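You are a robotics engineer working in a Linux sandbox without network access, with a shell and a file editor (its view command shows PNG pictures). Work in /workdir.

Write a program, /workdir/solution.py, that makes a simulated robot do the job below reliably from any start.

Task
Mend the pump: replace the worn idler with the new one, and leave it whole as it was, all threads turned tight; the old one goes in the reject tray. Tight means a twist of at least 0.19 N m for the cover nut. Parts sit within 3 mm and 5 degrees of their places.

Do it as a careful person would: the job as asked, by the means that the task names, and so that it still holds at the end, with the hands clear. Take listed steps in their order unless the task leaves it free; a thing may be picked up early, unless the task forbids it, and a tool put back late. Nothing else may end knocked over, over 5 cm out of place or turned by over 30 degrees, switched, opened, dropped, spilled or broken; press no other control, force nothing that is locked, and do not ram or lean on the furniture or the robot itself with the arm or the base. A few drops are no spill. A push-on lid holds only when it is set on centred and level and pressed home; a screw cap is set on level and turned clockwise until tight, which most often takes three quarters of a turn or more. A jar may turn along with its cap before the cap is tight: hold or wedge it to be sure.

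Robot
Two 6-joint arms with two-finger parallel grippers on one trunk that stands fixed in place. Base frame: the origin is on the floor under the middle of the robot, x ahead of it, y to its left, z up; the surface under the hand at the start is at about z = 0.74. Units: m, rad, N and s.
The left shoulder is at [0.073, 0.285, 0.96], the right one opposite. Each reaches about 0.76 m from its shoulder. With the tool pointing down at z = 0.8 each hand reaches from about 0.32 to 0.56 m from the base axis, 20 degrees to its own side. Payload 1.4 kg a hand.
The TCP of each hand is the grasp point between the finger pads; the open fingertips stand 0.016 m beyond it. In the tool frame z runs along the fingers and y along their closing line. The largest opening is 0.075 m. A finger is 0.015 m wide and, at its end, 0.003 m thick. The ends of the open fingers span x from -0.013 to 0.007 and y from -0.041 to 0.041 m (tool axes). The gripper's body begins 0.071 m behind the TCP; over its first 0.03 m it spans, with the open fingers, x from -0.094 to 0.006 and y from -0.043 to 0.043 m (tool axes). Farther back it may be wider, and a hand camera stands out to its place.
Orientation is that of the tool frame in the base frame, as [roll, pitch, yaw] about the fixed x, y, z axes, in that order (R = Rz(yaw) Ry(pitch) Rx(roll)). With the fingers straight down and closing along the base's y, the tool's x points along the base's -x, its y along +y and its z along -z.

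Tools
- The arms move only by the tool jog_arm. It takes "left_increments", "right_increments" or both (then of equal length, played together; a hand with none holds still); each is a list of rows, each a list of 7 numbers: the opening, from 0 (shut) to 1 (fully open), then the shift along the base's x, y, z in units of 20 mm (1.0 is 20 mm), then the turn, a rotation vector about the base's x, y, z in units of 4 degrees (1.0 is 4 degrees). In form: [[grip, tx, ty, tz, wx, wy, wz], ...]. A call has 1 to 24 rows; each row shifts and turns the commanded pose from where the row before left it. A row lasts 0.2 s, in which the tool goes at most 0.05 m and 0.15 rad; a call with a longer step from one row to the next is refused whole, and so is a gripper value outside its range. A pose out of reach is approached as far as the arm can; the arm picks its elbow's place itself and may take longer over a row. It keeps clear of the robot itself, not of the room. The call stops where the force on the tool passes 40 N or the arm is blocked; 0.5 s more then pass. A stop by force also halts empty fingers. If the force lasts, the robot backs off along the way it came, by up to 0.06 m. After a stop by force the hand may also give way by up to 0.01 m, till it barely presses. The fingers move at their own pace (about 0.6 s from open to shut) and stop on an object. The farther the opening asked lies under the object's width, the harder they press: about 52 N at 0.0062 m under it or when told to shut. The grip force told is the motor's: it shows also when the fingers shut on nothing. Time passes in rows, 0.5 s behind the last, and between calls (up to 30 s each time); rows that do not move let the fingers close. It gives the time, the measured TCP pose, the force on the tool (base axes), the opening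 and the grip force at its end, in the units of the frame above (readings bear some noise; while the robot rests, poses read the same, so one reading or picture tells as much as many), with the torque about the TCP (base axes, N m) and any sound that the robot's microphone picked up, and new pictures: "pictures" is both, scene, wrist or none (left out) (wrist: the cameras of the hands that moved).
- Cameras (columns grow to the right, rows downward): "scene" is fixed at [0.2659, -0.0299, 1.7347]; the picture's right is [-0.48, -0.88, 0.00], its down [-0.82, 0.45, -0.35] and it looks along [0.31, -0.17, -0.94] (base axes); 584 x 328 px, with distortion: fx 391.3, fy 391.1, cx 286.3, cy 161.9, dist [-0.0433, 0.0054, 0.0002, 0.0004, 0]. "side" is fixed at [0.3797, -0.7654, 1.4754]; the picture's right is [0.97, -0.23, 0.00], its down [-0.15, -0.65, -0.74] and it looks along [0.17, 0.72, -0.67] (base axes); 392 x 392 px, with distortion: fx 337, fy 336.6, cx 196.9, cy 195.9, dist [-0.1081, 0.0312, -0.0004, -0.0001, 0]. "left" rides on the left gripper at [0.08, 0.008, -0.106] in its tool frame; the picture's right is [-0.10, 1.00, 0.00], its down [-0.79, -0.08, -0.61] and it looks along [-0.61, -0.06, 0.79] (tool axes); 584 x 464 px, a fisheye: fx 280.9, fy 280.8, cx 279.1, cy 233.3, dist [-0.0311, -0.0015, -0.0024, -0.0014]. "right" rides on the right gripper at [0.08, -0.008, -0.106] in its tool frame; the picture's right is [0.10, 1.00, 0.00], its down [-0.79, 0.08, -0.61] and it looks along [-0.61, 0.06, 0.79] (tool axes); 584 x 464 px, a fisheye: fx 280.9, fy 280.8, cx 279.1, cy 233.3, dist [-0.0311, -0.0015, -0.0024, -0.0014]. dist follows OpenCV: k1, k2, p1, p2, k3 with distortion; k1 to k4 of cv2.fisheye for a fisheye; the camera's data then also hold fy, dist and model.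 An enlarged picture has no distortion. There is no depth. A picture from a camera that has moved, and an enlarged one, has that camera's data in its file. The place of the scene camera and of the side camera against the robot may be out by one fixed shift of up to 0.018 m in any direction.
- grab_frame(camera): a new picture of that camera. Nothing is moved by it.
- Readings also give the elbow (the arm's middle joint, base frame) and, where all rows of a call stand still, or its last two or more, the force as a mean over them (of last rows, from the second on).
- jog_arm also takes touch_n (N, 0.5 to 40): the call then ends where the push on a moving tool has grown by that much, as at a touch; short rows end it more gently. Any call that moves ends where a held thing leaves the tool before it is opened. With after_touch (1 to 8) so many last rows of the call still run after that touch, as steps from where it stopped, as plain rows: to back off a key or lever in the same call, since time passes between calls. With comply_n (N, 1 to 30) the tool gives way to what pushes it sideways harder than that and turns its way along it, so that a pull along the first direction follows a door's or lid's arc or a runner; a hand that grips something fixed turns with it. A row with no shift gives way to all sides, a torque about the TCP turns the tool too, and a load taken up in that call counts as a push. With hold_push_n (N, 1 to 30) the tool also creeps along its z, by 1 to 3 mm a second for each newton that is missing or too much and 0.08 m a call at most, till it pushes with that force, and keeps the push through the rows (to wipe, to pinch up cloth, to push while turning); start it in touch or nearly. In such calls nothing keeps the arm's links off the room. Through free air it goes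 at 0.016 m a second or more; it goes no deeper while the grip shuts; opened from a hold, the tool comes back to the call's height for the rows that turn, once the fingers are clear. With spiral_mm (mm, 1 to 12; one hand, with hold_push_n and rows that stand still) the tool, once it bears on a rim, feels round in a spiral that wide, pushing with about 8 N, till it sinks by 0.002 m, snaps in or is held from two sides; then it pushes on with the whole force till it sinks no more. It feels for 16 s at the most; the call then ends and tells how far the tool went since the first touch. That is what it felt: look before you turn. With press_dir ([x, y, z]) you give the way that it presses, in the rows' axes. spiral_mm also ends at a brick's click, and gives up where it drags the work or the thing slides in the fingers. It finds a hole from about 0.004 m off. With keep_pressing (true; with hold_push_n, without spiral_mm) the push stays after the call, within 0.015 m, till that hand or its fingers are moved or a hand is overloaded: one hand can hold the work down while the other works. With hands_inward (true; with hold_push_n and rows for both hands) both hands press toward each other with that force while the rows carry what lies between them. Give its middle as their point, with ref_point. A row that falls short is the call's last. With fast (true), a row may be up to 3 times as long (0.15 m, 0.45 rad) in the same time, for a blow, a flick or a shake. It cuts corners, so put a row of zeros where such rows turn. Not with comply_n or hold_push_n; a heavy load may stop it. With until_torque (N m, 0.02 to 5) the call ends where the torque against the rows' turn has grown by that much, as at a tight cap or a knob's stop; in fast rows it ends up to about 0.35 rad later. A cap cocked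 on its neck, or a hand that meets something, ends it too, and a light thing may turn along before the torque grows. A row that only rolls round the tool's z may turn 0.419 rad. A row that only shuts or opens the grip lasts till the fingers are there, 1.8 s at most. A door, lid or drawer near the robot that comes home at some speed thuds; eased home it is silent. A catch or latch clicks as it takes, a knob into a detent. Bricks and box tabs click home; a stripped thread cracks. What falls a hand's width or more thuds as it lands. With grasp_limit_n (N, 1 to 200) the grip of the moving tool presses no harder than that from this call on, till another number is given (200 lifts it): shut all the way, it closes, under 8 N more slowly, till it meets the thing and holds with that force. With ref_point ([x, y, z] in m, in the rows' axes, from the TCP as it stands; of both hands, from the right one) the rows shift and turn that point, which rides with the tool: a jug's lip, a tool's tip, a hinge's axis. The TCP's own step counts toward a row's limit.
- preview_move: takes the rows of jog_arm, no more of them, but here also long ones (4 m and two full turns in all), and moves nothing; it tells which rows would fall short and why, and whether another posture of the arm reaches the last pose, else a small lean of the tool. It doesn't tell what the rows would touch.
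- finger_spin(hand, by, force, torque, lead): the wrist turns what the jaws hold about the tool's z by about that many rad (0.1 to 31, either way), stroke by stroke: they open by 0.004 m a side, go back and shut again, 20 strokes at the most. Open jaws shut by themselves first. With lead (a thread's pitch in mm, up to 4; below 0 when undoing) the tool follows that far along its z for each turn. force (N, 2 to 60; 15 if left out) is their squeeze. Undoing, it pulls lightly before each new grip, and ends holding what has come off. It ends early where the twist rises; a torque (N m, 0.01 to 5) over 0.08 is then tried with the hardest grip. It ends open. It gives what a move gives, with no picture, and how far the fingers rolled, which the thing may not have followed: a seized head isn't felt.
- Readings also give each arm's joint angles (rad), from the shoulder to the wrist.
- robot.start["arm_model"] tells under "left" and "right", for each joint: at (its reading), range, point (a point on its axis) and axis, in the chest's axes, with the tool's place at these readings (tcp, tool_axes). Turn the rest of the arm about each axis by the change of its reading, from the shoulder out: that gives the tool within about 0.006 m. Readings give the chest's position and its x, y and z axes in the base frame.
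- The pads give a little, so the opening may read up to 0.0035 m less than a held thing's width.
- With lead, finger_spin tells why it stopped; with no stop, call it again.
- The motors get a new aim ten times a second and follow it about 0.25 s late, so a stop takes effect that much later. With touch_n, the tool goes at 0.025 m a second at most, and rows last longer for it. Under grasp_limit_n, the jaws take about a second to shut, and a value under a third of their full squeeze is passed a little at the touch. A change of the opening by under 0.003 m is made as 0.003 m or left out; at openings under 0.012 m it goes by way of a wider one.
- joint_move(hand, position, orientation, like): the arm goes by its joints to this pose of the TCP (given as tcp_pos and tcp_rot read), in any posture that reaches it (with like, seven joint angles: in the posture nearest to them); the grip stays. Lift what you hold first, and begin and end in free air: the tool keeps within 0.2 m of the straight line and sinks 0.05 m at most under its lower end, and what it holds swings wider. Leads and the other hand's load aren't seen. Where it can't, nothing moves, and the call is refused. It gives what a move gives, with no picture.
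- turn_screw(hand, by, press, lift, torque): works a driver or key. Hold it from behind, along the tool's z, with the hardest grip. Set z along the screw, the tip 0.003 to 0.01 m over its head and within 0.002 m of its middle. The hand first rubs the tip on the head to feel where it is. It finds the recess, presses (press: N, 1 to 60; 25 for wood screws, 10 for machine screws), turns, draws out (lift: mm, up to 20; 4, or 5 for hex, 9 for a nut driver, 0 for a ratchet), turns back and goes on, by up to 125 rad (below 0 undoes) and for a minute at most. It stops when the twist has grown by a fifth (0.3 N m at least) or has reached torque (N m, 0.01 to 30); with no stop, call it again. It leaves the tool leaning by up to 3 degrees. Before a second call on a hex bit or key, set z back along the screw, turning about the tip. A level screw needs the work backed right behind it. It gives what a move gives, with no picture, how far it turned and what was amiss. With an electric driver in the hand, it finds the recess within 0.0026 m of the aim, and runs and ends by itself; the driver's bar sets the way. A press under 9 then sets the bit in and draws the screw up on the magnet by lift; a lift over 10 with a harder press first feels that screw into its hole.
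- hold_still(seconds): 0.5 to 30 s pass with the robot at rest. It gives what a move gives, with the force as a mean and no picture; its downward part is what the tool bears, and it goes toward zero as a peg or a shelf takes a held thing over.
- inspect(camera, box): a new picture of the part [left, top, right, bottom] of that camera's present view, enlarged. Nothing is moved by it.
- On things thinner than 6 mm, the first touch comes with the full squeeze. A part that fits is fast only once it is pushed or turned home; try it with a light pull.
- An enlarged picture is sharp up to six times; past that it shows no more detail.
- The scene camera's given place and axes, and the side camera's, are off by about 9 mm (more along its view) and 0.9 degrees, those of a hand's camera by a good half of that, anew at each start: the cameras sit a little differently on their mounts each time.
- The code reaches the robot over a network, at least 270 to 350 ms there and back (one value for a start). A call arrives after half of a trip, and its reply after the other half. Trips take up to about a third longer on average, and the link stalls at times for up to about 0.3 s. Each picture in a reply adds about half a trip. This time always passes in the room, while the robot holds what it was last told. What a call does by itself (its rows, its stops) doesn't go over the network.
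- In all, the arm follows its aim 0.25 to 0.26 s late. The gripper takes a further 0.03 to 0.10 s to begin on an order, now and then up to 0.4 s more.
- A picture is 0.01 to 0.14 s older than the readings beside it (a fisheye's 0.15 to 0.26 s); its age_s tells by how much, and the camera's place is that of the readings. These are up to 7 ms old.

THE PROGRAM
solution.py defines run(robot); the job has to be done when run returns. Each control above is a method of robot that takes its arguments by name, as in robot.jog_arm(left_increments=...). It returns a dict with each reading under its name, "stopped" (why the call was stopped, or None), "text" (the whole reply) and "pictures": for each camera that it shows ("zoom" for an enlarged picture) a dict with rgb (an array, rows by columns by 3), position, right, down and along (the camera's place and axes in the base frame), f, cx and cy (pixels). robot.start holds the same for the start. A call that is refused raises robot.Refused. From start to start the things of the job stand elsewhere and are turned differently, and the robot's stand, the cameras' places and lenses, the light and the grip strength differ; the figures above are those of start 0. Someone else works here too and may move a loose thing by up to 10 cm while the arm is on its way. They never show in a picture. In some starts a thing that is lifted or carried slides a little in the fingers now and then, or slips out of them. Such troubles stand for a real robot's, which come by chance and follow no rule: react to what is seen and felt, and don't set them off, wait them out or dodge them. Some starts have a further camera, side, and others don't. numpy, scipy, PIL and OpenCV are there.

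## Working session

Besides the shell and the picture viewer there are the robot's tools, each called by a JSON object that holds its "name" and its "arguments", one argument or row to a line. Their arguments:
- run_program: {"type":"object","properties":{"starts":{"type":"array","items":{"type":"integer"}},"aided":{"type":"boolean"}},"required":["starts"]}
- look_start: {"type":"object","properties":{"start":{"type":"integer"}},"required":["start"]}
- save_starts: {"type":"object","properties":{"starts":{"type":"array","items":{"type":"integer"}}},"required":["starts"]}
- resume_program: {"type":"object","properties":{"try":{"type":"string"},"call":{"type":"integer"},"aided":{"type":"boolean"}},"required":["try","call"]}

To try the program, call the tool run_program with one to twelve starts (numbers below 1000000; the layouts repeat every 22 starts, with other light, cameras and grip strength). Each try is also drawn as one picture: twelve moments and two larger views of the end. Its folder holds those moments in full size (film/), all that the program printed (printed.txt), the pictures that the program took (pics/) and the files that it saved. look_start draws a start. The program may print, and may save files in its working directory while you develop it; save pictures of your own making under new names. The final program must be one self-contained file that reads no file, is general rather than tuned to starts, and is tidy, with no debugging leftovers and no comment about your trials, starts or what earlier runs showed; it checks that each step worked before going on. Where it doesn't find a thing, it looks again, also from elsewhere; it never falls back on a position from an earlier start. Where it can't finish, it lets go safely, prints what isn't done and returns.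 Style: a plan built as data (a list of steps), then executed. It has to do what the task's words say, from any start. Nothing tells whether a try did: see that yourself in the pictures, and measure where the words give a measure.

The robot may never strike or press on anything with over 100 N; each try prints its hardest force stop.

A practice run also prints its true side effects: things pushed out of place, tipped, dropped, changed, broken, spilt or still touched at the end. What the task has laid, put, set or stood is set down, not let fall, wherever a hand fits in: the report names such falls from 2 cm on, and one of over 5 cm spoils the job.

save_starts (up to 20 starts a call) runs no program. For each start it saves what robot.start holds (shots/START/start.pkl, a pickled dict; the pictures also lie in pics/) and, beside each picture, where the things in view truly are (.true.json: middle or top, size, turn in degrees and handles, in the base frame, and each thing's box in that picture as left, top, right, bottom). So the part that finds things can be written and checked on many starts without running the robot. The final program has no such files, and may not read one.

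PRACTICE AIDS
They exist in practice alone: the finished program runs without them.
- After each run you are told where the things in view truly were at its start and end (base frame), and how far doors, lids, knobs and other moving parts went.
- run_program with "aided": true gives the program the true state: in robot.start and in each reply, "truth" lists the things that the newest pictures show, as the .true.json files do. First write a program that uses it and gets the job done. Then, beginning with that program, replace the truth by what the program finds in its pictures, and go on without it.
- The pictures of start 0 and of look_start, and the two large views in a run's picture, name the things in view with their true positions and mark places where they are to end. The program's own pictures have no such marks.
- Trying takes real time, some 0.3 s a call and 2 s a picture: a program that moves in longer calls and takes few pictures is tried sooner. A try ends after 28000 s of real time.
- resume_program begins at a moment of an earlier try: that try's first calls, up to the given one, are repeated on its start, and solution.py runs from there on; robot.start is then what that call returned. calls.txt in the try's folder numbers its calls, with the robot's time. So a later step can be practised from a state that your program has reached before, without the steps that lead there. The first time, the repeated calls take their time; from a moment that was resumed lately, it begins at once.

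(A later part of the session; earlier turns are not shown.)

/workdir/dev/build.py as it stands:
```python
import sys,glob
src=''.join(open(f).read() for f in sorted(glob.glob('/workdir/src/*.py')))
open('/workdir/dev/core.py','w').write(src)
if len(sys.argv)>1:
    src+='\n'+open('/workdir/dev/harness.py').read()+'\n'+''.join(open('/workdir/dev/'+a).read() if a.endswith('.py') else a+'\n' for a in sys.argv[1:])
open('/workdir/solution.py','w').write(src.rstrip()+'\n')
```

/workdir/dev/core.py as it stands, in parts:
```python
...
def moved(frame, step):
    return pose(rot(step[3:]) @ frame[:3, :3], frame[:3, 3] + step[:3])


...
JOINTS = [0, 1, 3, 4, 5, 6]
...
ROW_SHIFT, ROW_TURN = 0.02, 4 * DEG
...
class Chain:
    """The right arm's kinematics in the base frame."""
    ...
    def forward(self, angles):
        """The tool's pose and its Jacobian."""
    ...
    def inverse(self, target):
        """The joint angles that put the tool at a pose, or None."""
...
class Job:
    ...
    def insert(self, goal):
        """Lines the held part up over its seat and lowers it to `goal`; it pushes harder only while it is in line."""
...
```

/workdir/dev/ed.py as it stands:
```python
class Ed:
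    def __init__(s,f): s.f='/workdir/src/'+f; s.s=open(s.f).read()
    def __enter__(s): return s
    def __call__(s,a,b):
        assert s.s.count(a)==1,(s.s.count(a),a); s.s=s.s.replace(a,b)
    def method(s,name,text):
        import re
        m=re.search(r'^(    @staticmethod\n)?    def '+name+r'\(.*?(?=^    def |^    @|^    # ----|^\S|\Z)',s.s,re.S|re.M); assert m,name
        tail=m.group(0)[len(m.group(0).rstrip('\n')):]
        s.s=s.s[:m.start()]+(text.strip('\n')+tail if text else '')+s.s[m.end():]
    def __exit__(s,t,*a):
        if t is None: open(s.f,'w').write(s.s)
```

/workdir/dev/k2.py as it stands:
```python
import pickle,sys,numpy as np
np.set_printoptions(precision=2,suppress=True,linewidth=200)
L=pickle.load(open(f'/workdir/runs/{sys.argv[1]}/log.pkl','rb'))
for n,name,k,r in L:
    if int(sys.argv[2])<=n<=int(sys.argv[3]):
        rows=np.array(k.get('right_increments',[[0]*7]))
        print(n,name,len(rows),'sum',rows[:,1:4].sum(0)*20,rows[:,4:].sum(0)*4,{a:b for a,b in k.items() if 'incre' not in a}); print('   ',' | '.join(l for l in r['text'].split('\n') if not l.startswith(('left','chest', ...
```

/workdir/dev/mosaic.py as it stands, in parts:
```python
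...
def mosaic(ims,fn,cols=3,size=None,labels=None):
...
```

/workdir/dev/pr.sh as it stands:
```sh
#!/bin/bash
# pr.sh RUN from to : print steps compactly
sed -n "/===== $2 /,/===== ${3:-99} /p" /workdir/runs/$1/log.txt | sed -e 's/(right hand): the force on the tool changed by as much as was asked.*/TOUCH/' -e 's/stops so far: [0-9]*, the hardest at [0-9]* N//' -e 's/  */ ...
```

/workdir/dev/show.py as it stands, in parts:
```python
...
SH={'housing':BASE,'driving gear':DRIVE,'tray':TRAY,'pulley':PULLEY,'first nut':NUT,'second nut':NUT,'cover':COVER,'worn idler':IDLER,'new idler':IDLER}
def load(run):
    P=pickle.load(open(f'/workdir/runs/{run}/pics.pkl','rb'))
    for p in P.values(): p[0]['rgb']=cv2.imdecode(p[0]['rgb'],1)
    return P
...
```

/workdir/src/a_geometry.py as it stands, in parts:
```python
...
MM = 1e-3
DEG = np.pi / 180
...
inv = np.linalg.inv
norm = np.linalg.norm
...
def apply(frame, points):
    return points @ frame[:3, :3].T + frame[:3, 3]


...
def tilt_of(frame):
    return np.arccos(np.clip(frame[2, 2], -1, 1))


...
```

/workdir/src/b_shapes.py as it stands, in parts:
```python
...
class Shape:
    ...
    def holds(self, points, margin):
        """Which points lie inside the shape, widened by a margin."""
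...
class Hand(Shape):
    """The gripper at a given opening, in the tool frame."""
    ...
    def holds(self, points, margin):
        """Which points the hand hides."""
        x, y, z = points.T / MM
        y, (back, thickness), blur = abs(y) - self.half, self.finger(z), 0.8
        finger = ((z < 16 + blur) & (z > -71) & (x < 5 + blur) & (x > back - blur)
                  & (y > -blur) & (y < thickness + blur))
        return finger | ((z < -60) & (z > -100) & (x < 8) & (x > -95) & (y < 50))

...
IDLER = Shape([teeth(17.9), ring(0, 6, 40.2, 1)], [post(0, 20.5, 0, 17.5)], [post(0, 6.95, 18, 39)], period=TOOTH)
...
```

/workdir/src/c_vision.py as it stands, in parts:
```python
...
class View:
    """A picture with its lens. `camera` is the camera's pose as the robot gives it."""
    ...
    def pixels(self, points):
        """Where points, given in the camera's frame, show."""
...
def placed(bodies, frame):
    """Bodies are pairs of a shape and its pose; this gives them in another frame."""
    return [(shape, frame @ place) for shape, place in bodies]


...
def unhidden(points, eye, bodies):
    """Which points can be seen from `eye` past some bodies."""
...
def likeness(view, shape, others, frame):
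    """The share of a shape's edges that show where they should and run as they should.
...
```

View /workdir/dev/m1.png

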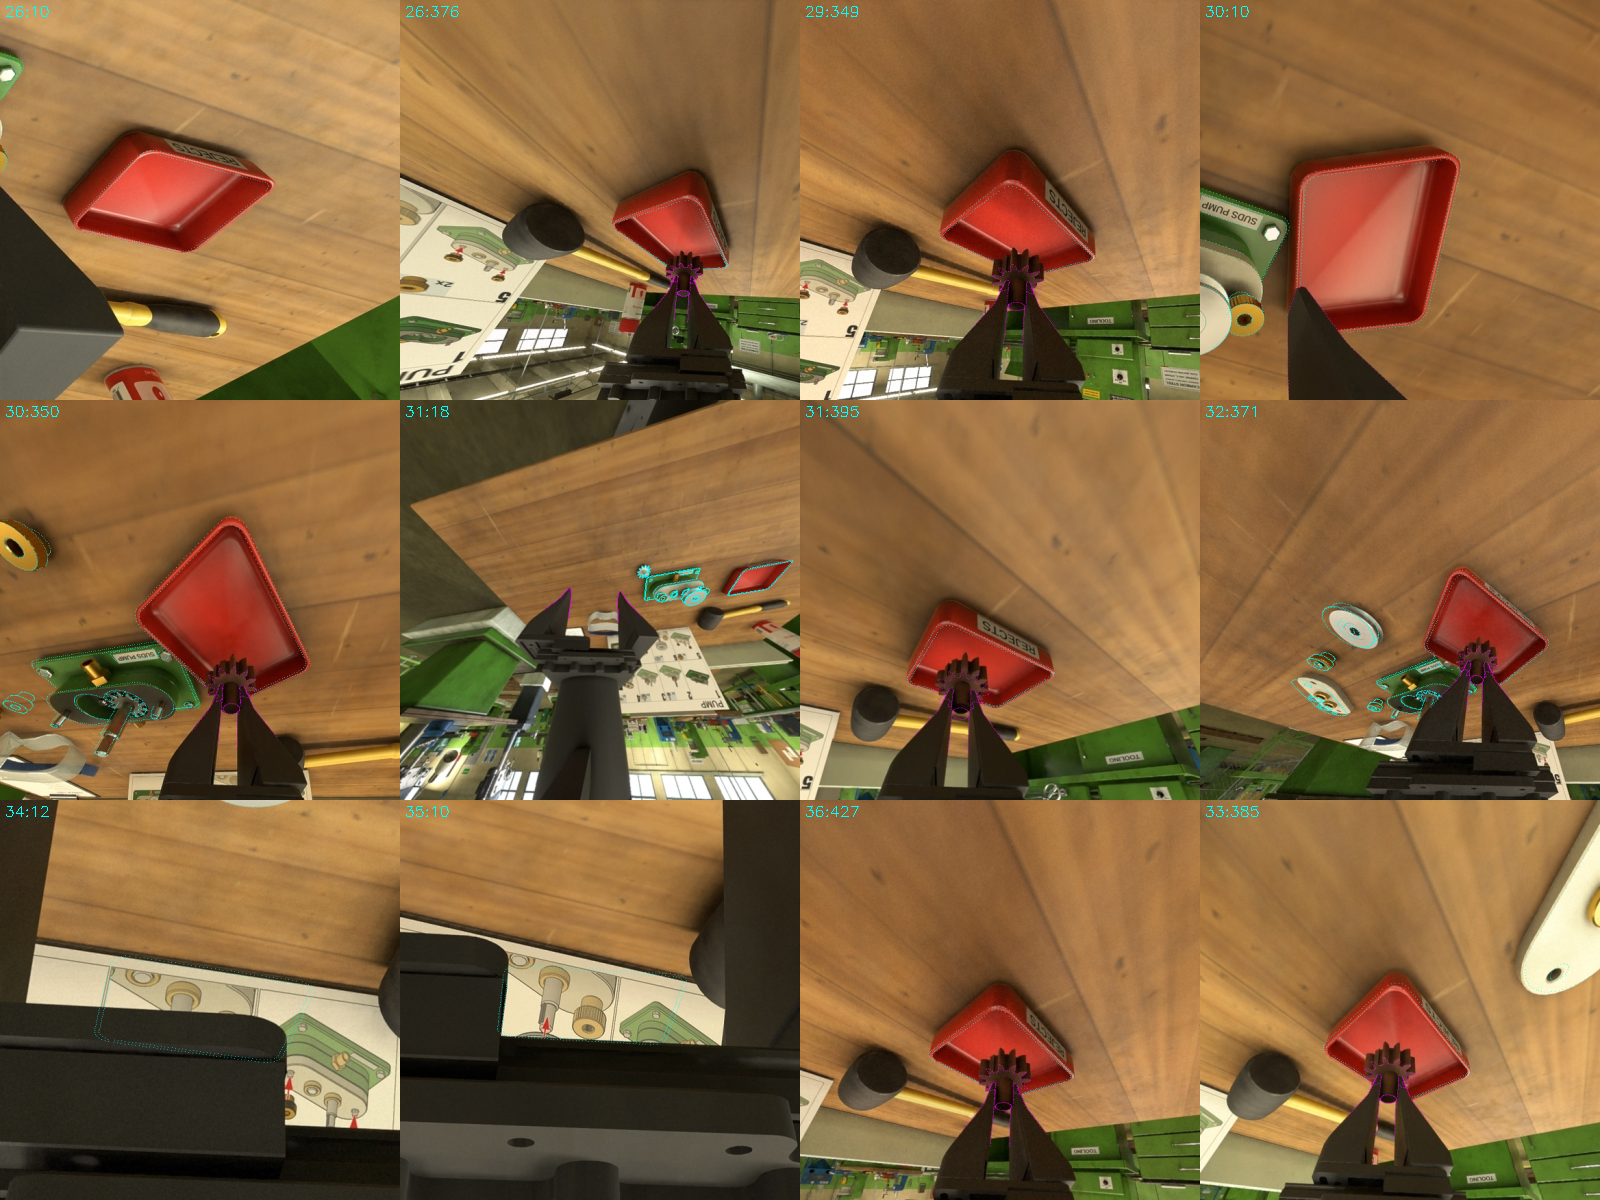

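```bash
cd /workdir && W=200 dev/pr.sh 031_start32 9 10 | head -32; echo; W=200 dev/pr.sh 031_start34 7 8 | grep -B3 -A8 "does not stay" | grep -v "see #" | head -50
```

```text
===== 9 fit ('new idler',) #381 t743.0 cpu75
> fetch(new idler, .) #381 t743.0
  > park(new idler) #381 t743.0
    = any_grip(new idler) -> None
    > nudge(new idler) #381 t743.0
      any_way_up #384 [-84.49 -48.42 19.89] 0.51/84 like 0.48 [-99.87 -59.87 25.89] r[-22.61 59.43 11.36] tilt63
      examine #384 new idler True 0.56/19 guess [-101.19 -57.88 23.34] -> [-99.87 -59.87 25.89] r[-37.28 51.63 -15.5 ] tilt63
Setback: the new idler lies otherwise than it seemed.
> fetch(new idler, .) #384 t752.4
  > park(new idler) #384 t752.4
    = any_grip(new idler) -> grip w13 o33 [-3.05 -3.13 38.25] yaw45.8 lean43.4
    > take(new idler, grip w13 o33 [-3.05 -3.13 38.25] yaw45.8 lean43.4) #384 t752.4
      any_way_up #387 [-84.35 -51.9 34.61] 0.83/160 like 0.42 [-73.13 -16.18 31.61] r[ 22.4 -45.57 10.34] tilt51
      examine #387 new idler True 0.25/43 guess [-99.87 -59.87 25.89] -> [-73.13 -16.18 31.61] r[ 33.53 -38.33 -17.67] tilt51
Setback: the new idler lies otherwise than it seemed.
> fetch(new idler, .) #387 t761.8
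  > park(new idler) #387 t761.8
    = any_grip(new idler) -> grip w13 o33 [ 2.58 3.02 38.45] yaw-130.4 lean40.7
    > take(new idler, grip w13 o33 [ 2.58 3.02 38.45] yaw-130.4 lean40.7) #387 t761.8
      any_way_up #391 [-85.97 -24.12 43.96] 0.00/0 like 0.00 
      examine #391 new idler False 0.28/48 guess [-73.13 -16.18 31.61] -> 
Setback: the new idler is not where it was.
ASTRAY new idler state 391
> find(new idler) #391 t774.1
  > overlook([-41.97 -89.13 199.98] yaw-66.3 lean3.1) #391 t774.1
    see #394 0.85/776 jump [0.14 0.48 0.62] r[-0.13 0.19 0.13] tool [-42.28 -85.48 197.08] yaw-67.2 lean2.9
  = overlook([-41.97 -89.13 199.98] yaw-66.3 lean3.1) -> .
  examine #396 new idler True 0.69/123 0.66/119 guess [ 96. 124.8 0. ] -> [ 94.32 124.35 2.27] r[ 0. 0. -17.94] tilt0
FOUND 396 [ 94.32 124.35 2.27] r[ 0. 0. -17.94] tilt0 base [ 592.79 -304.79 761.87]
TRUTH [('idler', [0.598, -0.296, 0.76], 0), ('worn idler', [0.44, -0.05, 0.764], 0)]
> fetch(new idler, .) #396 t782.0
  = grip_for(new idler, .) -> grip w13 o33 [ 1.4 -5.24 37.6 ] yaw-75.0 lean20.0

      #428 {'touch_n': 6} t898.5 F[-1.6, 0.6, 0.2] M[-0.03, -0.04, -0.02] w0.0132 g59.7 | stopped in row 3 TOUCH
      any_way_up #431 [ 212.4 -193.25 22.43] 0.60/26 like 0.65 [ 206.12 -223.59 33.15] r[-82.1 23.03 0.74] tilt85
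      examine #431 worn idler False 0.60/107 0.60/107 guess [ 212.4 -193.25 2.93] -> 
Setback: the worn idler does not stay where it was put.
ASTRAY worn idler state 431
> find(worn idler) #431 t901.7
  > overlook([ 237.95 -131.77 202.04] yaw-113.5 lean2.9) #431 t901.7
  = overlook([ 237.95 -131.77 202.04] yaw-113.5 lean2.9) -> .
  examine #436 worn idler True 0.59/101 0.58/99 guess [ 216. -190.8 0. ] -> [ 215.49 -190.59 5.82] r[ 0. 0. 59.7] tilt0
FOUND 436 [ 215.49 -190.59 5.82] r[ 0. 0. 59.7] tilt0 base [ 321.79 -413.38 764.56]
TRUTH [('idler', [0.511, -0.377, 0.76], 0), ('worn idler', [0.331, -0.414, 0.76], 0)]
--
      #488 {'touch_n': 6} t1074.1 F[-2.3, 0.6, 1.5] M[-0.02, -0.05, -0.01] w0.013 g60.1 | stopped in row 3 TOUCH
      any_way_up #491 [ 123.98 -162.62 22.47] 0.68/28 like 0.64 [ 133.13 -191.04 31.03] r[-89.48 -6.24 18.82] tilt89
      examine #491 worn idler False 0.57/98 0.55/96 guess [ 123.98 -162.62 2.97] -> 
Setback: the worn idler does not stay where it was put.
ASTRAY worn idler state 491
> find(worn idler) #491 t1077.2
  > overlook([ 128.49 -104.24 201.21] yaw-94.5 lean2.6) #491 t1077.2
  = overlook([ 128.49 -104.24 201.21] yaw-94.5 lean2.6) -> .
  any_way_up #496 [211.2 -13.2 19.5] 0.00/0 like 0.00 
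  examine #496 worn idler False 0.06/5 0.10/11 guess [211.2 -13.2 0. ] -> 
  any_way_up #497 [157.2 -31.2 19.5] 0.00/0 like 0.00 
```

```bash
cd /workdir && grep -B11 "Setback" runs/031_start28/log.txt | sed 's/  */ /g' | cut -c1-190
```

```text
 see #433 0.89/302 0.91/238 jump [ 1.44 0.67 -0.74] r[ 0.23 -0.12 -0.31] carried [ 0.62 -0.09 117.94] r[ 0.75 -0.8 -0.8 ] tilt1 hand [-0.08 -0.08 19.64]
 > steer(cover, ., 0.0006) #433 t883.5
 see #436 0.85/291 0.88/285 jump [-1.63 -0.28 0.22] r[0.16 0.07 0.32] carried [ -2.21 -4.39 102.8 ] r[-0.38 -0.21 0.61] tilt0 hand [-0.04 -0.06 19.65]
 see #439 0.86/294 0.90/256 jump [ 0.18 0.64 -0.11] r[-0.3 -0.12 0.23] carried [ 0.72 0.06 105.87] r[-0.46 -0.21 0.42] tilt1 hand [-0.01 -0.07 19.63]
 see #442 0.84/288 0.88/252 jump [-0.51 0.38 -0.52] r[-0.02 -0.21 0.19] carried [ -0.74 0.07 103.35] r[-0.19 -0.21 0.34] tilt0 hand [ 0.05 -0.08 19.62]
 see #445 0.86/292 0.91/245 jump [ 0.77 -0.4 -0.44] r[0.22 0.35 0.18] carried [ -0.39 0.81 105.35] r[0.1 0.14 0.37] tilt0 hand [ 0.05 -0.1 19.62]
 see #448 0.84/285 0.90/265 jump [ 1.03 0.01 -0.58] r[-0.08 0.08 -0.09] carried [ 0.35 -0.81 103.22] r[-0.08 0.14 0.4 ] tilt0 hand [ 0.07 -0.08 19.6 ]
 see #451 0.87/295 0.87/241 jump [-1.16 0.33 -0.36] r[ 0.02 -0.26 0.23] carried [ 0.09 0.54 102.43] r[-0.1 -0.32 0.33] tilt0 hand [ 0.07 -0.05 19.63]
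 see #454 0.87/297 0.87/252 jump [ 0.75 -0.14 0.39] r[ 0.25 0.15 -0.1 ] carried [ -1.25 -0.24 104.82] r[ 0.32 -0.05 0.33] tilt0 hand [ 0.05 -0.05 19.63]
 see #457 0.87/297 0.89/249 jump [-0.11 0.58 0.36] r[-0.1 0. 0.07] carried [ -1.47 0.66 103.6 ] r[ 0.18 -0.04 0.25] tilt0 hand [ 0.05 -0.09 19.61]
 see #460 0.86/294 0.88/241 jump [-0.17 0.19 -0.28] r[-0.08 0.22 0.22] carried [ 0.05 1.03 102.8 ] r[-0.08 0.42 0.43] tilt0 hand [ 0.04 -0.08 19.61]
Setback: the hand does not come to rest at the cover.
--
 see #560 0.89/132 0.89/751 jump [-0.25 0.98 0.11] r[0.15 0.03 0.33] carried [-57.68 -0.49 82.37] r[-0.85 -2.17 79.21] tilt2 hand [-1.06 0.26 23.4 ]
 > steer(second nut, ., 0.0006) #560 t1119.2
 see #563 0.86/128 0.86/711 jump [ 0.01 -0.33 0.49] r[-0.05 -0.01 0.14] carried [-56.33 -1.8 67.68] r[-0.52 0.16 79.3 ] tilt0 hand [-1.17 0.24 23.5 ]
 see #566 0.85/127 0.86/710 jump [-0.27 0.83 -0.61] r[0.15 0.05 0.25] carried [-58.04 -0.06 66.8 ] r[-0.28 -0.12 79.05] tilt0 hand [-0.94 0.22 23.23]
 see #569 0.87/130 0.85/718 jump [ 0.35 -0.14 0.32] r[ 0.09 -0.08 0.08] carried [-59.49 1.41 69.7 ] r[-0.08 -0.28 79.22] tilt0 hand [-0.85 0.19 23.14]
 see #572 0.87/130 0.87/720 jump [-0.35 0.63 -1.05] r[0.14 0.05 0.04] carried [-58.51 1.28 66.71] r[ 0.83 0.24 79.11] tilt1 hand [-1.03 0.12 23.32]
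 see #575 0.87/130 0.87/725 jump [-0.68 0. -0.07] r[-0.01 -0.03 0.11] carried [-58.26 1.74 68.56] r[ 0.14 -0.08 78.95] tilt0 hand [-0.93 0.14 23.22]
 see #578 0.86/128 0.86/703 jump [-0.06 0.1 -0.29] r[ 0.05 -0.08 0.07] carried [-57.75 1.54 66.23] r[ 0.51 -0.07 79.12] tilt0 hand [-1.02 0.06 23.3 ]
 see #581 0.87/130 0.86/723 jump [-0.25 0.07 0.19] r[0.02 0.05 0.09] carried [-58.3 1.14 69.5 ] r[-0.07 -0.04 78.67] tilt0 hand [-1.07 0.13 23.35]
 see #584 0.84/125 0.87/713 jump [ 0.26 0.24 -0.57] r[ 0.07 0.08 -0.01] carried [-58.45 1.96 65.6 ] r[ 0.29 -0.08 79.19] tilt0 hand [-1.12 0.11 23.42]
 see #587 0.89/133 0.87/728 jump [-0.29 0.32 0.49] r[0.04 0.03 0.06] carried [-58.31 0.64 70.43] r[-0.48 -0.21 79.01] tilt0 hand [-0.89 0.19 23.17]
Setback: the hand does not come to rest at the second nut.
```

```bash
cd /workdir && cat > dev/k5.py <<'E'
import pickle,sys
exec(open('/workdir/dev/core.py').read())
np.set_printoptions(precision=0,suppress=True,linewidth=200)
ch=Chain(pickle.load(open('/workdir/shots/0/start.pkl','rb')))
def track(run):
    L=pickle.load(open(f'/workdir/runs/{run}/log.pkl','rb')); cmd=None; out=[]
    for n,name,k,r in L:
        if name!='jog_arm': continue
        q=np.array(r['right_joint angles'])[JOINTS]
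        rows=np.array(k.get('right_increments',[[0]*7]))
        if cmd is None or r['stopped']: cmd=ch.forward(q)[0]; seg=n
        else:
            for row in rows: cmd=moved(cmd,np.r_[row[1:4]*ROW_SHIFT,row[4:]*ROW_TURN])
        qc=ch.inverse(cmd)
        settle=len(rows)>5 and not rows[-1,1:].any() and rows[:,1:].any()
        if qc is not None: out.append((n,seg,settle,q,qc))
    return out
if __name__=='__main__':
    T=track(sys.argv[1]); q0=None
    for n,seg,st,q,qc in T:
        if int(sys.argv[2])<=n<=int(sys.argv[3]):
            if q0 is None: q0=q
            print(n,seg,st,'q',(q-q0)*1000,'cmd',(qc-q0)*1000,'lag',(q-qc)*1000)
E
python3 dev/k5.py 031_start28 555 590;python3 dev/k5.py 031_start28 430 460
```

```text
555 537 False q [0. 0. 0. 0. 0. 0.] cmd [ -9.  -0.   2. -16.  -2. -25.] lag [ 9.  0. -2. 16.  2. 25.]
556 537 False q [ -2. -30.  -9.  30.   0.   0.] cmd [ -7. -36. -12.  35.  -0. -25.] lag [ 5.  6.  3. -5.  0. 25.]
557 537 False q [  -3. -133.  -73.  192.    0.   -4.] cmd [  -7. -141.  -78.  206.    1.  -25.] lag [  4.   8.   5. -14.  -1.  21.]
558 537 False q [ -232.    71.  -505.   643.  -139. -1857.] cmd [ -245.    79.  -516.   653.  -156. -1890.] lag [ 13.  -8.  11. -10.  17.  33.]
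561 537 True q [ -251.    96.  -485.   617.  -174. -1882.] cmd [ -261.   102.  -495.   618.  -193. -1908.] lag [10. -6. 10. -1. 19. 26.]
564 537 True q [ -248.    99.  -489.   613.  -174. -1871.] cmd [ -259.   101.  -496.   607.  -195. -1900.] lag [11. -2.  7.  6. 21. 29.]
567 537 True q [ -244.   101.  -501.   618.  -176. -1873.] cmd [ -259.   100.  -495.   602.  -198. -1904.] lag [15.  1. -6. 16. 22. 31.]
570 537 True q [ -251.    96.  -484.   603.  -185. -1880.] cmd [ -263.    97.  -483.   592.  -201. -1904.] lag [12. -1. -1. 11. 16. 24.]
573 537 True q [ -249.   103.  -499.   615.  -176. -1873.] cmd [ -261.    99.  -487.   594.  -196. -1900.] lag [ 12.   4. -12.  21.  20.  27.]
576 537 True q [ -249.    99.  -487.   603.  -178. -1877.] cmd [ -260.    97.  -483.   593.  -196. -1901.] lag [11.  2. -4. 10. 18. 24.]
579 537 True q [ -248.   103.  -505.   622.  -174. -1866.] cmd [ -260.    98.  -487.   598.  -195. -1900.] lag [ 12.   5. -18.  24.  21.  34.]
582 537 True q [ -248.   105.  -496.   608.  -174. -1877.] cmd [ -260.    97.  -481.   594.  -195. -1904.] lag [ 12.   8. -15.  14.  21.  27.]
585 537 True q [ -246.   103.  -508.   629.  -172. -1870.] cmd [ -259.    92.  -481.   602.  -195. -1899.] lag [ 13.  11. -27.  27.  23.  29.]
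589 537 False q [ -244.   101.  -511.   632.  -172. -1870.] cmd [ -259.    86.  -490.   616.  -195. -1901.] lag [ 15.  15. -21.  16.  23.  31.]
590 537 False q [  9. -54.  19.  23.  11.  14.] cmd [ 10. -56.  32. -10.  31.   9.] lag [ -1.   2. -13.  33. -20.   5.]
430 404 False q [0. 0. 0. 0. 0. 0.] cmd [-13.  -1. -14.  32. -18.  -6.] lag [ 13.   1.  14. -32.  18.   6.]
431 404 False q [  567.   321.  -525.   355.  -222. -1752.] cmd [  570.   326.  -530.   368.  -214. -1753.] lag [ -3.  -5.   5. -13.  -8.   1.]
434 404 True q [  565.   342.  -497.   329.  -234. -1773.] cmd [  565.   353.  -518.   345.  -229. -1775.] lag [  0. -11.  21. -16.  -5.   2.]
437 404 True q [  557.   349.  -520.   341.  -234. -1777.] cmd [  558.   361.  -537.   348.  -231. -1775.] lag [ -1. -12.  17.  -7.  -3.  -2.]
440 404 True q [  558.   342.  -502.   323.  -237. -1773.] cmd [  559.   356.  -527.   337.  -232. -1772.] lag [ -1. -14.  25. -14.  -5.  -1.]
443 404 True q [  560.   345.  -516.   334.  -237. -1773.] cmd [  559.   355.  -527.   335.  -234. -1774.] lag [  1. -10.  11.  -1.  -3.   1.]
446 404 True q [  558.   342.  -499.   322.  -237. -1779.] cmd [  557.   356.  -521.   329.  -234. -1777.] lag [  1. -14.  22.  -7.  -3.  -2.]
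449 404 True q [  558.   345.  -502.   320.  -234. -1775.] cmd [  559.   357.  -525.   328.  -232. -1773.] lag [ -1. -12.  23.  -8.  -2.  -2.]
452 404 True q [  562.   338.  -501.   320.  -235. -1773.] cmd [  559.   356.  -526.   328.  -234. -1772.] lag [  3. -18.  25.  -8.  -1.  -1.]
455 404 True q [  562.   345.  -504.   320.  -235. -1772.] cmd [  558.   361.  -532.   333.  -235. -1773.] lag [  4. -16.  28. -13.   0.   1.]
458 404 True q [  555.   347.  -507.   323.  -241. -1780.] cmd [  556.   361.  -533.   335.  -236. -1774.] lag [ -1. -14.  26. -12.  -5.  -6.]
```

```bash
cd /workdir && cat > dev/k6.py <<'E'
from k5 import *
np.set_printoptions(precision=1,suppress=True,linewidth=200)
ALL=[]
for s in range(26,38):
    T=track(f'031_start{s}'); D=[]; run=0
    for a,b in zip(T,T[1:]):
        if a[1]==b[1] and a[2] and b[2] and abs(b[4]-a[4]).max()<0.03:
            run+=1; D.append(np.r_[run,(b[4]-a[4])*1000,((b[3]-a[3])-(b[4]-a[4]))*1000])
        else: run=0
    D=np.array(D); ALL.append(D); print(s,len(D),'mean',D[:,7:].mean(0),'sd',D[:,7:].std(0))
D=np.vstack(ALL)
for r in range(1,8): m=D[:,0]==r; print(r,m.sum(),D[m,7:].mean(0),D[m,7:].std(0))
pickle.dump(ALL,open('lag.pkl','wb'))
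E
cd dev; python3 k6.py
```

```text
26 26 mean [-0.4 -0.  -0.8  0.7  0.2 -0.1] sd [1.7 3.9 6.7 5.5 2.5 3.4]
27 222 mean [-0.1  1.3 -2.   0.7 -0.3  0. ] sd [1.7 4.4 8.5 6.1 3.3 3. ]
28 51 mean [-0.2  0.6 -1.1  1.2  0.  -0.7] sd [2.2 3.2 7.2 7.5 2.6 3.6]
29 31 mean [ 0.5  0.1  0.7 -0.5  0.4  0.1] sd [2.  3.8 8.1 6.7 2.6 2.6]
30 36 mean [ 0.  -0.1  0.3 -0.2  0.  -0.1] sd [2.8 3.5 5.  4.4 3.7 3.8]
31 27 mean [-0.1  0.2  0.2 -0.4 -0.2 -0.5] sd [1.9 3.9 7.9 5.9 3.  3.4]
32 28 mean [ 0.3 -0.1 -0.1  0.4  0.5 -0.1] sd [1.9 4.1 5.8 5.8 2.6 3.5]
33 36 mean [ 0.1  0.4 -0.1 -0.8  0.3  0.6] sd [2.4 3.  4.4 4.1 3.1 3.5]
34 16 mean [ 0.  -1.1 -0.   0.5  0.2  0.9] sd [1.5 3.7 5.5 5.6 2.8 3.8]
35 22 mean [ 0.4 -1.6  2.2 -1.4  1.7  1.7] sd [2.1 2.8 4.9 5.1 2.4 3.6]
36 32 mean [-0.7  0.6 -1.2  1.3 -0.4 -0.6] sd [2.1 4.6 9.5 6.6 2.9 3.3]
37 22 mean [-0.5  0.1  0.5 -0.2 -0.3 -1.8] sd [2.3 3.5 5.8 6.1 3.6 2.8]
1 206 [-0.2  0.4 -0.3  0.1  0.1 -0.3] [2.1 3.8 6.7 5.6 3.  3.7]
2 109 [ 0.1  0.1  0.5 -0.7  0.   0.2] [2.1 4.1 7.6 6.  3.  3.3]
3 73 [ 0.2  0.6 -2.3  2.   0.2 -0.1] [2.  4.3 8.6 6.6 3.2 2.9]
4 49 [ 0.   0.8 -1.2  0.5  0.2  0.4] [1.8 4.5 7.4 5.8 3.4 2.8]
5 35 [-0.3  1.8 -2.9  1.4 -0.5 -0.1] [1.9 3.4 6.8 6.  3.  3.1]
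6 32 [-0.2  0.3 -0.9  0.4 -0.1  0.1] [1.8 2.8 6.8 6.  2.7 3.1]
7 24 [ 0.   2.  -2.4  0.5 -1.   0.3] [ 1.6  4.8 10.   7.5  3.8  3. ]
```

```bash
cd /workdir && for r in runs/031_start*; do echo "$r: $(grep -h "grasp_limit_n" $r/log.txt | grep 'w0.05\|w0.013' | head -3 | sed 's/.*F\[/F[/; s/ g.*//; s/, /,/g' | tr '\n' ' ')"; done; grep -h "touch_n': [23]" runs/031_*/log.txt runs/017_*/log.txt | grep stopped | sed 's/  */ /g' | cut -c1-150 | head -30; python3 dev/k2.py 031_start35 335 342 | cut -c1-260
```

```text
runs/031_start26: F[-2.7,-1.6,1.6] M[0.02,0.02,0.0] w0.0508 F[-1.1,-0.1,2.8] M[-0.23,0.16,0.01] w0.0572 F[-0.9,-0.4,2.8] M[-0.08,-0.04,-0.02] w0.013 
runs/031_start27: F[3.8,0.9,6.3] M[0.01,0.0,-0.04] w0.0508 F[11.8,1.1,7.2] M[-0.33,2.31,0.05] w0.0578 
runs/031_start28: F[0.1,0.6,0.2] M[-0.03,0.04,-0.01] w0.051 F[1.0,0.6,5.2] M[-0.07,0.23,-0.02] w0.0575 F[-1.3,0.1,1.5] M[-0.02,0.0,-0.01] w0.013 
runs/031_start29: F[3.0,0.6,6.3] M[0.02,-0.01,0.0] w0.0508 F[0.0,0.6,3.4] M[-0.14,0.12,-0.01] w0.0573 F[3.1,-0.2,4.7] M[-0.08,0.12,0.02] w0.0131 
runs/031_start30: F[1.6,0.7,6.0] M[0.01,0.04,-0.03] w0.0508 F[-3.4,-0.7,2.4] M[-0.08,0.1,-0.07] w0.0574 F[-2.5,1.4,2.3] M[-0.12,-0.24,-0.05] w0.0574 
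runs/031_start31: F[-5.3,-1.9,0.1] M[0.02,-0.02,-0.03] w0.0511 F[1.3,0.8,5.7] M[-0.09,0.26,-0.03] w0.0573 F[2.1,1.7,4.0] M[-0.17,0.06,-0.05] w0.0573 
runs/031_start32: F[2.9,1.0,4.8] M[-0.01,0.02,0.0] w0.0507 F[-3.4,-0.4,3.2] M[-0.03,-0.2,-0.05] w0.0573 F[-1.4,-0.6,2.0] M[-0.07,-0.01,-0.05] w0.0133 
runs/031_start33: F[-3.4,-1.1,0.9] M[-0.01,-0.01,-0.01] w0.0511 F[-3.5,-0.6,1.9] M[-0.02,-0.16,0.0] w0.0573 F[-1.5,-0.4,-0.7] M[-0.03,0.0,0.0] w0.0133 
runs/031_start34: F[-4.6,-1.2,0.3] M[0.01,-0.02,0.01] w0.0508 F[-3.0,1.1,2.5] M[-0.19,0.13,-0.05] w0.0572 F[2.3,1.6,3.7] M[-0.1,0.06,-0.04] w0.013 
runs/031_start35: F[-4.8,-2.6,1.6] M[-0.01,0.0,-0.01] w0.0507 F[-7.6,-1.3,0.8] M[-0.03,-1.37,0.01] w0.058 F[0.4,0.6,2.1] M[-0.08,-0.14,-0.04] w0.0574 
runs/031_start36: F[3.5,1.6,5.7] M[-0.04,0.01,-0.04] w0.0508 F[-1.6,0.2,3.1] M[-0.12,0.17,-0.01] w0.0575 F[-4.8,-1.8,0.9] M[-0.04,-0.06,-0.03] w0.0131 
runs/031_start37: F[-4.5,-1.0,0.0] M[-0.04,0.03,-0.04] w0.0507 F[0.5,0.1,3.1] M[0.01,-0.05,-0.04] w0.0572 F[-3.3,-0.6,1.2] M[0.02,-0.07,-0.02] w0.013 
 #747 {'touch_n': 25} t1441.0 F[3.1, 0.1, -4.6] M[0.1, 0.51, 0.08] w0.0578 g59.7 stopped in row 7 (right hand): the force on the tool changed by as mu
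 #748 {'touch_n': 32} t1443.3 F[10.9, 0.8, 0.6] M[-0.21, 2.34, 0.02] w0.0578 g60.3 stopped in row 7 (right hand): the force on the tool changed by as 
 #749 {'touch_n': 39} t1445.6 F[4.8, 0.2, -5.6] M[-0.19, 1.52, -0.01] w0.0578 g60.4 stops so far: 1, the hardest at 42 N | stopped in row 7 (right han
 #354 {'touch_n': 25} t677.5 F[-1.6, -0.4, -0.2] M[-0.05, 0.01, 0.01] w0.0081 g54.3 stopped in row 9 (right hand): the held thing left the tool; the c
 #339 {'touch_n': 25} t651.2 F[9.4, 2.9, 0.7] M[-0.28, 1.51, 0.08] w0.058 g56.2 stopped in row 6 (right hand): the force on the tool changed by as muc
 #340 {'touch_n': 32} t653.5 F[3.6, 0.9, -6.1] M[-0.23, 0.9, 0.06] w0.058 g56.7 stopped in row 7 (right hand): the force on the tool changed by as muc
 #341 {'touch_n': 39} t655.9 F[8.1, 2.1, -1.3] M[-0.17, 1.17, 0.04] w0.058 g55.8 stops so far: 1, the hardest at 44 N | stopped in row 8 (right hand):
335 jog_arm 12 sum [ -1.03  -1.64 -24.04] [-0.16  0.46 -0.33] {}
    time_s: 645.2 | tcp_pos: [0.5202, -0.1486, 0.8053] | tcp_rot: [-3.107, 0.201, -1.573] | force: [-3.2, -0.7, -0.6] | moment: [-0.02, -0.03, -0.05] | gripper_width: 0.0745 | joint angles: [0.34, 0.929, 0.0, 1.152, 0.958, 1.393, -1.215]
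336 inspect 1 sum [0 0 0] [0 0 0] {'camera': 'right', 'box': [131, 21, 442, 332]}
    1.20 times; it has an f, cx and cy of its own
337 jog_arm 2 sum [-0.65  0.67 -3.86] [-0.11 -0.    0.07] {}
    time_s: 647.3 | tcp_pos: [0.5174, -0.1485, 0.8002] | tcp_rot: [-3.112, 0.199, -1.572] | force: [1.9, 0.8, 0.0] | moment: [-0.03, 0.01, -0.03] | gripper_width: 0.0745 | joint angles: [0.342, 0.93, 0.0, 1.171, 0.944, 1.393, -1.215]
338 jog_arm 1 sum [0. 0. 0.] [0. 0. 0.] {'grasp_limit_n': 60}
    time_s: 649.1 | tcp_pos: [0.5195, -0.1491, 0.7984] | tcp_rot: [-3.105, 0.197, -1.571] | force: [-7.6, -1.3, 0.8] | mean force: [-5.13, -0.97, 0.04] | moment: [-0.03, -1.37, 0.01] | gripper_width: 0.058 | joint angles: [0.342, 0.934, 0.0, 1.171, 0.934, 1.39
339 jog_arm 17 sum [-0.74  0.02 64.97] [-0.02  0.05  0.03] {'touch_n': 25}
    time_s: 651.2 | tcp_pos: [0.519, -0.1481, 0.7992] | tcp_rot: [-3.107, 0.2, -1.567] | force: [9.4, 2.9, 0.7] | moment: [-0.28, 1.51, 0.08] | gripper_width: 0.058 | joint angles: [0.344, 0.932, 0.0, 1.171, 0.937, 1.393, -1.22] | stopped in row 6 (right hand)
340 jog_arm 17 sum [ 0.05 -1.56 64.12] [-0.26 -0.05 -0.34] {'touch_n': 32}
    time_s: 653.5 | tcp_pos: [0.519, -0.1481, 0.7996] | tcp_rot: [-3.108, 0.201, -1.567] | force: [3.6, 0.9, -6.1] | moment: [-0.23, 0.9, 0.06] | gripper_width: 0.058 | joint angles: [0.344, 0.934, 0.0, 1.166, 0.942, 1.393, -1.22] | stopped in row 7 (right han
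341 jog_arm 16 sum [ 0.02 -1.58 63.84] [-0.22 -0.16 -0.34] {'touch_n': 39}
    time_s: 655.9 | tcp_pos: [0.5194, -0.1489, 0.8003] | tcp_rot: [-3.114, 0.201, -1.569] | force: [8.1, 2.1, -1.3] | moment: [-0.17, 1.17, 0.04] | gripper_width: 0.058 | joint angles: [0.34, 0.941, 0.0, 1.15, 0.956, 1.391, -1.222] | stops so far: 1, the harde
342 jog_arm 1 sum [0. 0. 0.] [0. 0. 0.] {}
    time_s: 657.2 | tcp_pos: [0.519, -0.1489, 0.8017] | tcp_rot: [-3.119, 0.199, -1.569] | force: [-0.2, -0.3, -1.0] | mean force: [2.17, 0.51, -1.93] | moment: [0.02, -0.01, -0.03] | gripper_width: 0.075 | joint angles: [0.34, 0.941, 0.0, 1.147, 0.965, 1.391,
```

```bash
cd /workdir/dev && python3 - <<'E'
from ed import Ed
with Ed('c_vision.py') as e:
    e('''    found &= unhidden(points, np.zeros(3), others)
''','''    found &= view.shows(pixels) & unhidden(points, np.zeros(3), others)
''')
    e('''    def smooth(self, sigma):''','''    def shows(self, pixels, spare=0):
        """Which pixels lie within the picture, or no more than `spare` outside it."""
        return ((pixels > 3 - spare) & (pixels < self.size - 4 + spare)).all(-1)

    def smooth(self, sigma):''')
    e('''    pixels = view.pixels(points)
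    shown = ((pixels > 3 - spare) & (pixels < view.size - 4 + spare)).all(1)
''','''    shown = view.shows(view.pixels(points), spare)
''')
    e('''        shown = ((pixels > 2) & (pixels < view.size - 3)).all(1) & (norm(pixels - view.centre, axis=1) < 270)
''','''        shown = view.shows(pixels) & (norm(pixels - view.centre, axis=1) < 270)
''')
with Ed('d_arm.py') as e:
    e('''        pixel = self.lens.pixels(point)
        return norm(point) < 0.46 and point[2] > 0.62 * norm(point) and ((pixel > 0) & (pixel < self.lens.size)).all()
''','''        return norm(point) < 0.46 and point[2] > 0.62 * norm(point) and self.lens.shows(self.lens.pixels(point))
''')
E
cd .. && python3 dev/build.py && cat > dev/k7.py <<'E'
import sys,re,glob; sys.path.insert(0,'/workdir/dev')
from show import *
cv2.setNumThreads(1)
R=[]
for f in sorted(glob.glob('/workdir/runs/031_*/pics.pkl')):
    run=f.split('/')[-2]; P=load(run); log=open(f'/workdir/runs/{run}/log.txt').read()
    for n,name in re.findall(r'examine #(\d+) (.*?) True',log):
        p,s=P[int(n)]; v=View(p); C=s['tool']@s['mount']; pl=s['parts'][name][0]
        if pl is None: continue
        sh=SH[name]; B=[(SH[k],q) for k,(q,_) in s['parts'].items() if q is not None and k!=name]
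        others=placed(B,inv(C))+[(Hand(s['width']),inv(s['mount']))]+([(SH[s['held']],inv(s['mount'])@s['in_hand'])] if s['held'] else [])
        F=inv(C)@pl; x,y=v.pixels(apply(F,sh.middle)); h=int(1.3*norm(sh.high-sh.middle)*v.focal[0]/F[2,3])
        crop=cv2.resize(cv2.getRectSubPix(v.rgb,(2*h,2*h),(float(x),float(y))),(100,100),interpolation=cv2.INTER_AREA)
        rng=np.random.default_rng(0); q=rng.uniform(sh.low,sh.high,(1500,3)); q=apply(F,q[sh.holds(q,-1*MM if sh is not IDLER else -3*MM)][:150]); px=v.pixels(q); ok=v.shows(px)&unhidden(q,np.zeros(3),others)
        col=v.rgb[px[ok,1].astype(int),px[ok,0].astype(int)].astype(float)
        R.append((run[4:],int(n),name,likeness(v,sh,others,F),tilt_of(pl)/DEG,norm(F[:3,3]),col,crop))
pickle.dump(R,open('/workdir/dev/ex.pkl','wb'))
E
python3 dev/k7.py; cat > dev/k8.py <<'E'
import sys,re,glob; sys.path.insert(0,'/workdir/dev')
from show import *
np.set_printoptions(precision=2,suppress=True,linewidth=200)
R=pickle.load(open('/workdir/dev/ex.pkl','rb')); ims=[];L=[]
for name in ('tray','new idler','worn idler','cover','pulley','nut'):
    S=[r for r in R if name in r[2] and len(r[6])]
    M=np.array([np.r_[np.median((r[6][:,0]+10)/(r[6][:,1]+10)),np.median((r[6][:,1]+10)/(r[6][:,2]+10)),np.median(r[6][:,1]),r[3]] for r in S])
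    print(name,len(S)); 
    for j,t in enumerate(('r/g','g/b','g','like')): o=np.sort(M[:,j]); print('  ',t,o[:5],np.median(o).round(2),o[-5:])
    for i in list(np.argsort(M[:,3])[:8])+list(np.argsort(M[:,0])[[0,1,-2,-1]])+list(np.argsort(M[:,2])[[0,-1]]): ims.append(S[i][7]); L.append(f'{S[i][0][5:]}:{S[i][1]}')
mosaic(ims,'/workdir/dev/m1.png',14,110,L)
E
python3 dev/k8.py
```

```text
tray 20
   r/g [1.08 1.09 1.78 2.01 2.34] 2.55 [2.8  2.85 3.06 3.15 3.22]
   g/b [1.17 1.23 1.26 1.26 1.27] 1.29 [1.31 1.36 1.36 1.38 1.38]
   g [47.  47.5 47.5 48.  51. ] 62.75 [ 85.5  86.   96.  148.  185. ]
   like [0.04 0.08 0.11 0.11 0.11] 0.22 [0.28 0.31 0.31 0.34 0.35]
new idler 53
   r/g [1.01 1.03 1.03 1.05 1.05] 1.1 [1.17 1.17 1.85 2.59 4.5 ]
   g/b [1.02 1.16 1.16 1.17 1.21] 1.28 [1.43 1.43 1.44 1.62 1.97]
   g [19.  19.  54.  57.5 58.5] 84.0 [144.  180.  186.5 218.  242. ]
   like [0.41 0.43 0.45 0.5  0.51] 0.62 [0.78 0.81 0.85 0.89 0.99]
worn idler 108
   r/g [1.49 1.49 1.5  1.51 1.51] 1.55 [1.7  1.73 1.77 1.78 1.78]
   g/b [1.4  1.43 1.44 1.45 1.46] 1.53 [1.55 1.55 1.55 1.55 1.6 ]
   g [18.  19.  21.5 23.  24. ] 35.0 [47. 47. 50. 53. 79.]
   like [0.46 0.47 0.48 0.49 0.49] 0.61 [0.68 0.68 0.68 0.69 0.7 ]
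cover 60
   r/g [1.04 1.04 1.04 1.04 1.04] 1.07 [1.12 1.12 1.12 1.12 1.12]
   g/b [1.22 1.23 1.23 1.23 1.23] 1.27 [1.37 1.37 1.38 1.39 1.39]
   g [103.5 105.5 107.  108.  108.5] 134.75 [158.  159.5 177.  178.5 198. ]
   like [0.28 0.35 0.37 0.37 0.41] 0.53 [0.64 0.64 0.64 0.67 0.69]
pulley 47
   r/g [1.02 1.02 1.03 1.03 1.03] 1.06 [1.1 1.1 1.1 1.1 1.1]
   g/b [1.16 1.16 1.16 1.16 1.16] 1.23 [1.32 1.32 1.32 1.33 1.4 ]
   g [58. 64. 66. 67. 67.] 84.0 [113.  113.  114.5 118.5 132.5]
   like [0.63 0.63 0.64 0.65 0.65] 0.73 [0.81 0.81 0.81 0.82 0.85]
nut 122
   r/g [1.18 1.22 1.32 1.32 1.33] 1.36 [1.45 1.45 1.46 1.47 1.66]
   g/b [1.97 2.02 2.67 2.67 2.68] 3.0 [3.27 3.3  3.35 3.36 3.43]
   g [25. 26. 28. 28. 28.] 46.0 [100.  101.  104.5 180.5 209.5]
   like [0.59 0.6  0.63 0.65 0.65] 0.82 [0.92 0.92 0.93 0.97 1.  ]
```

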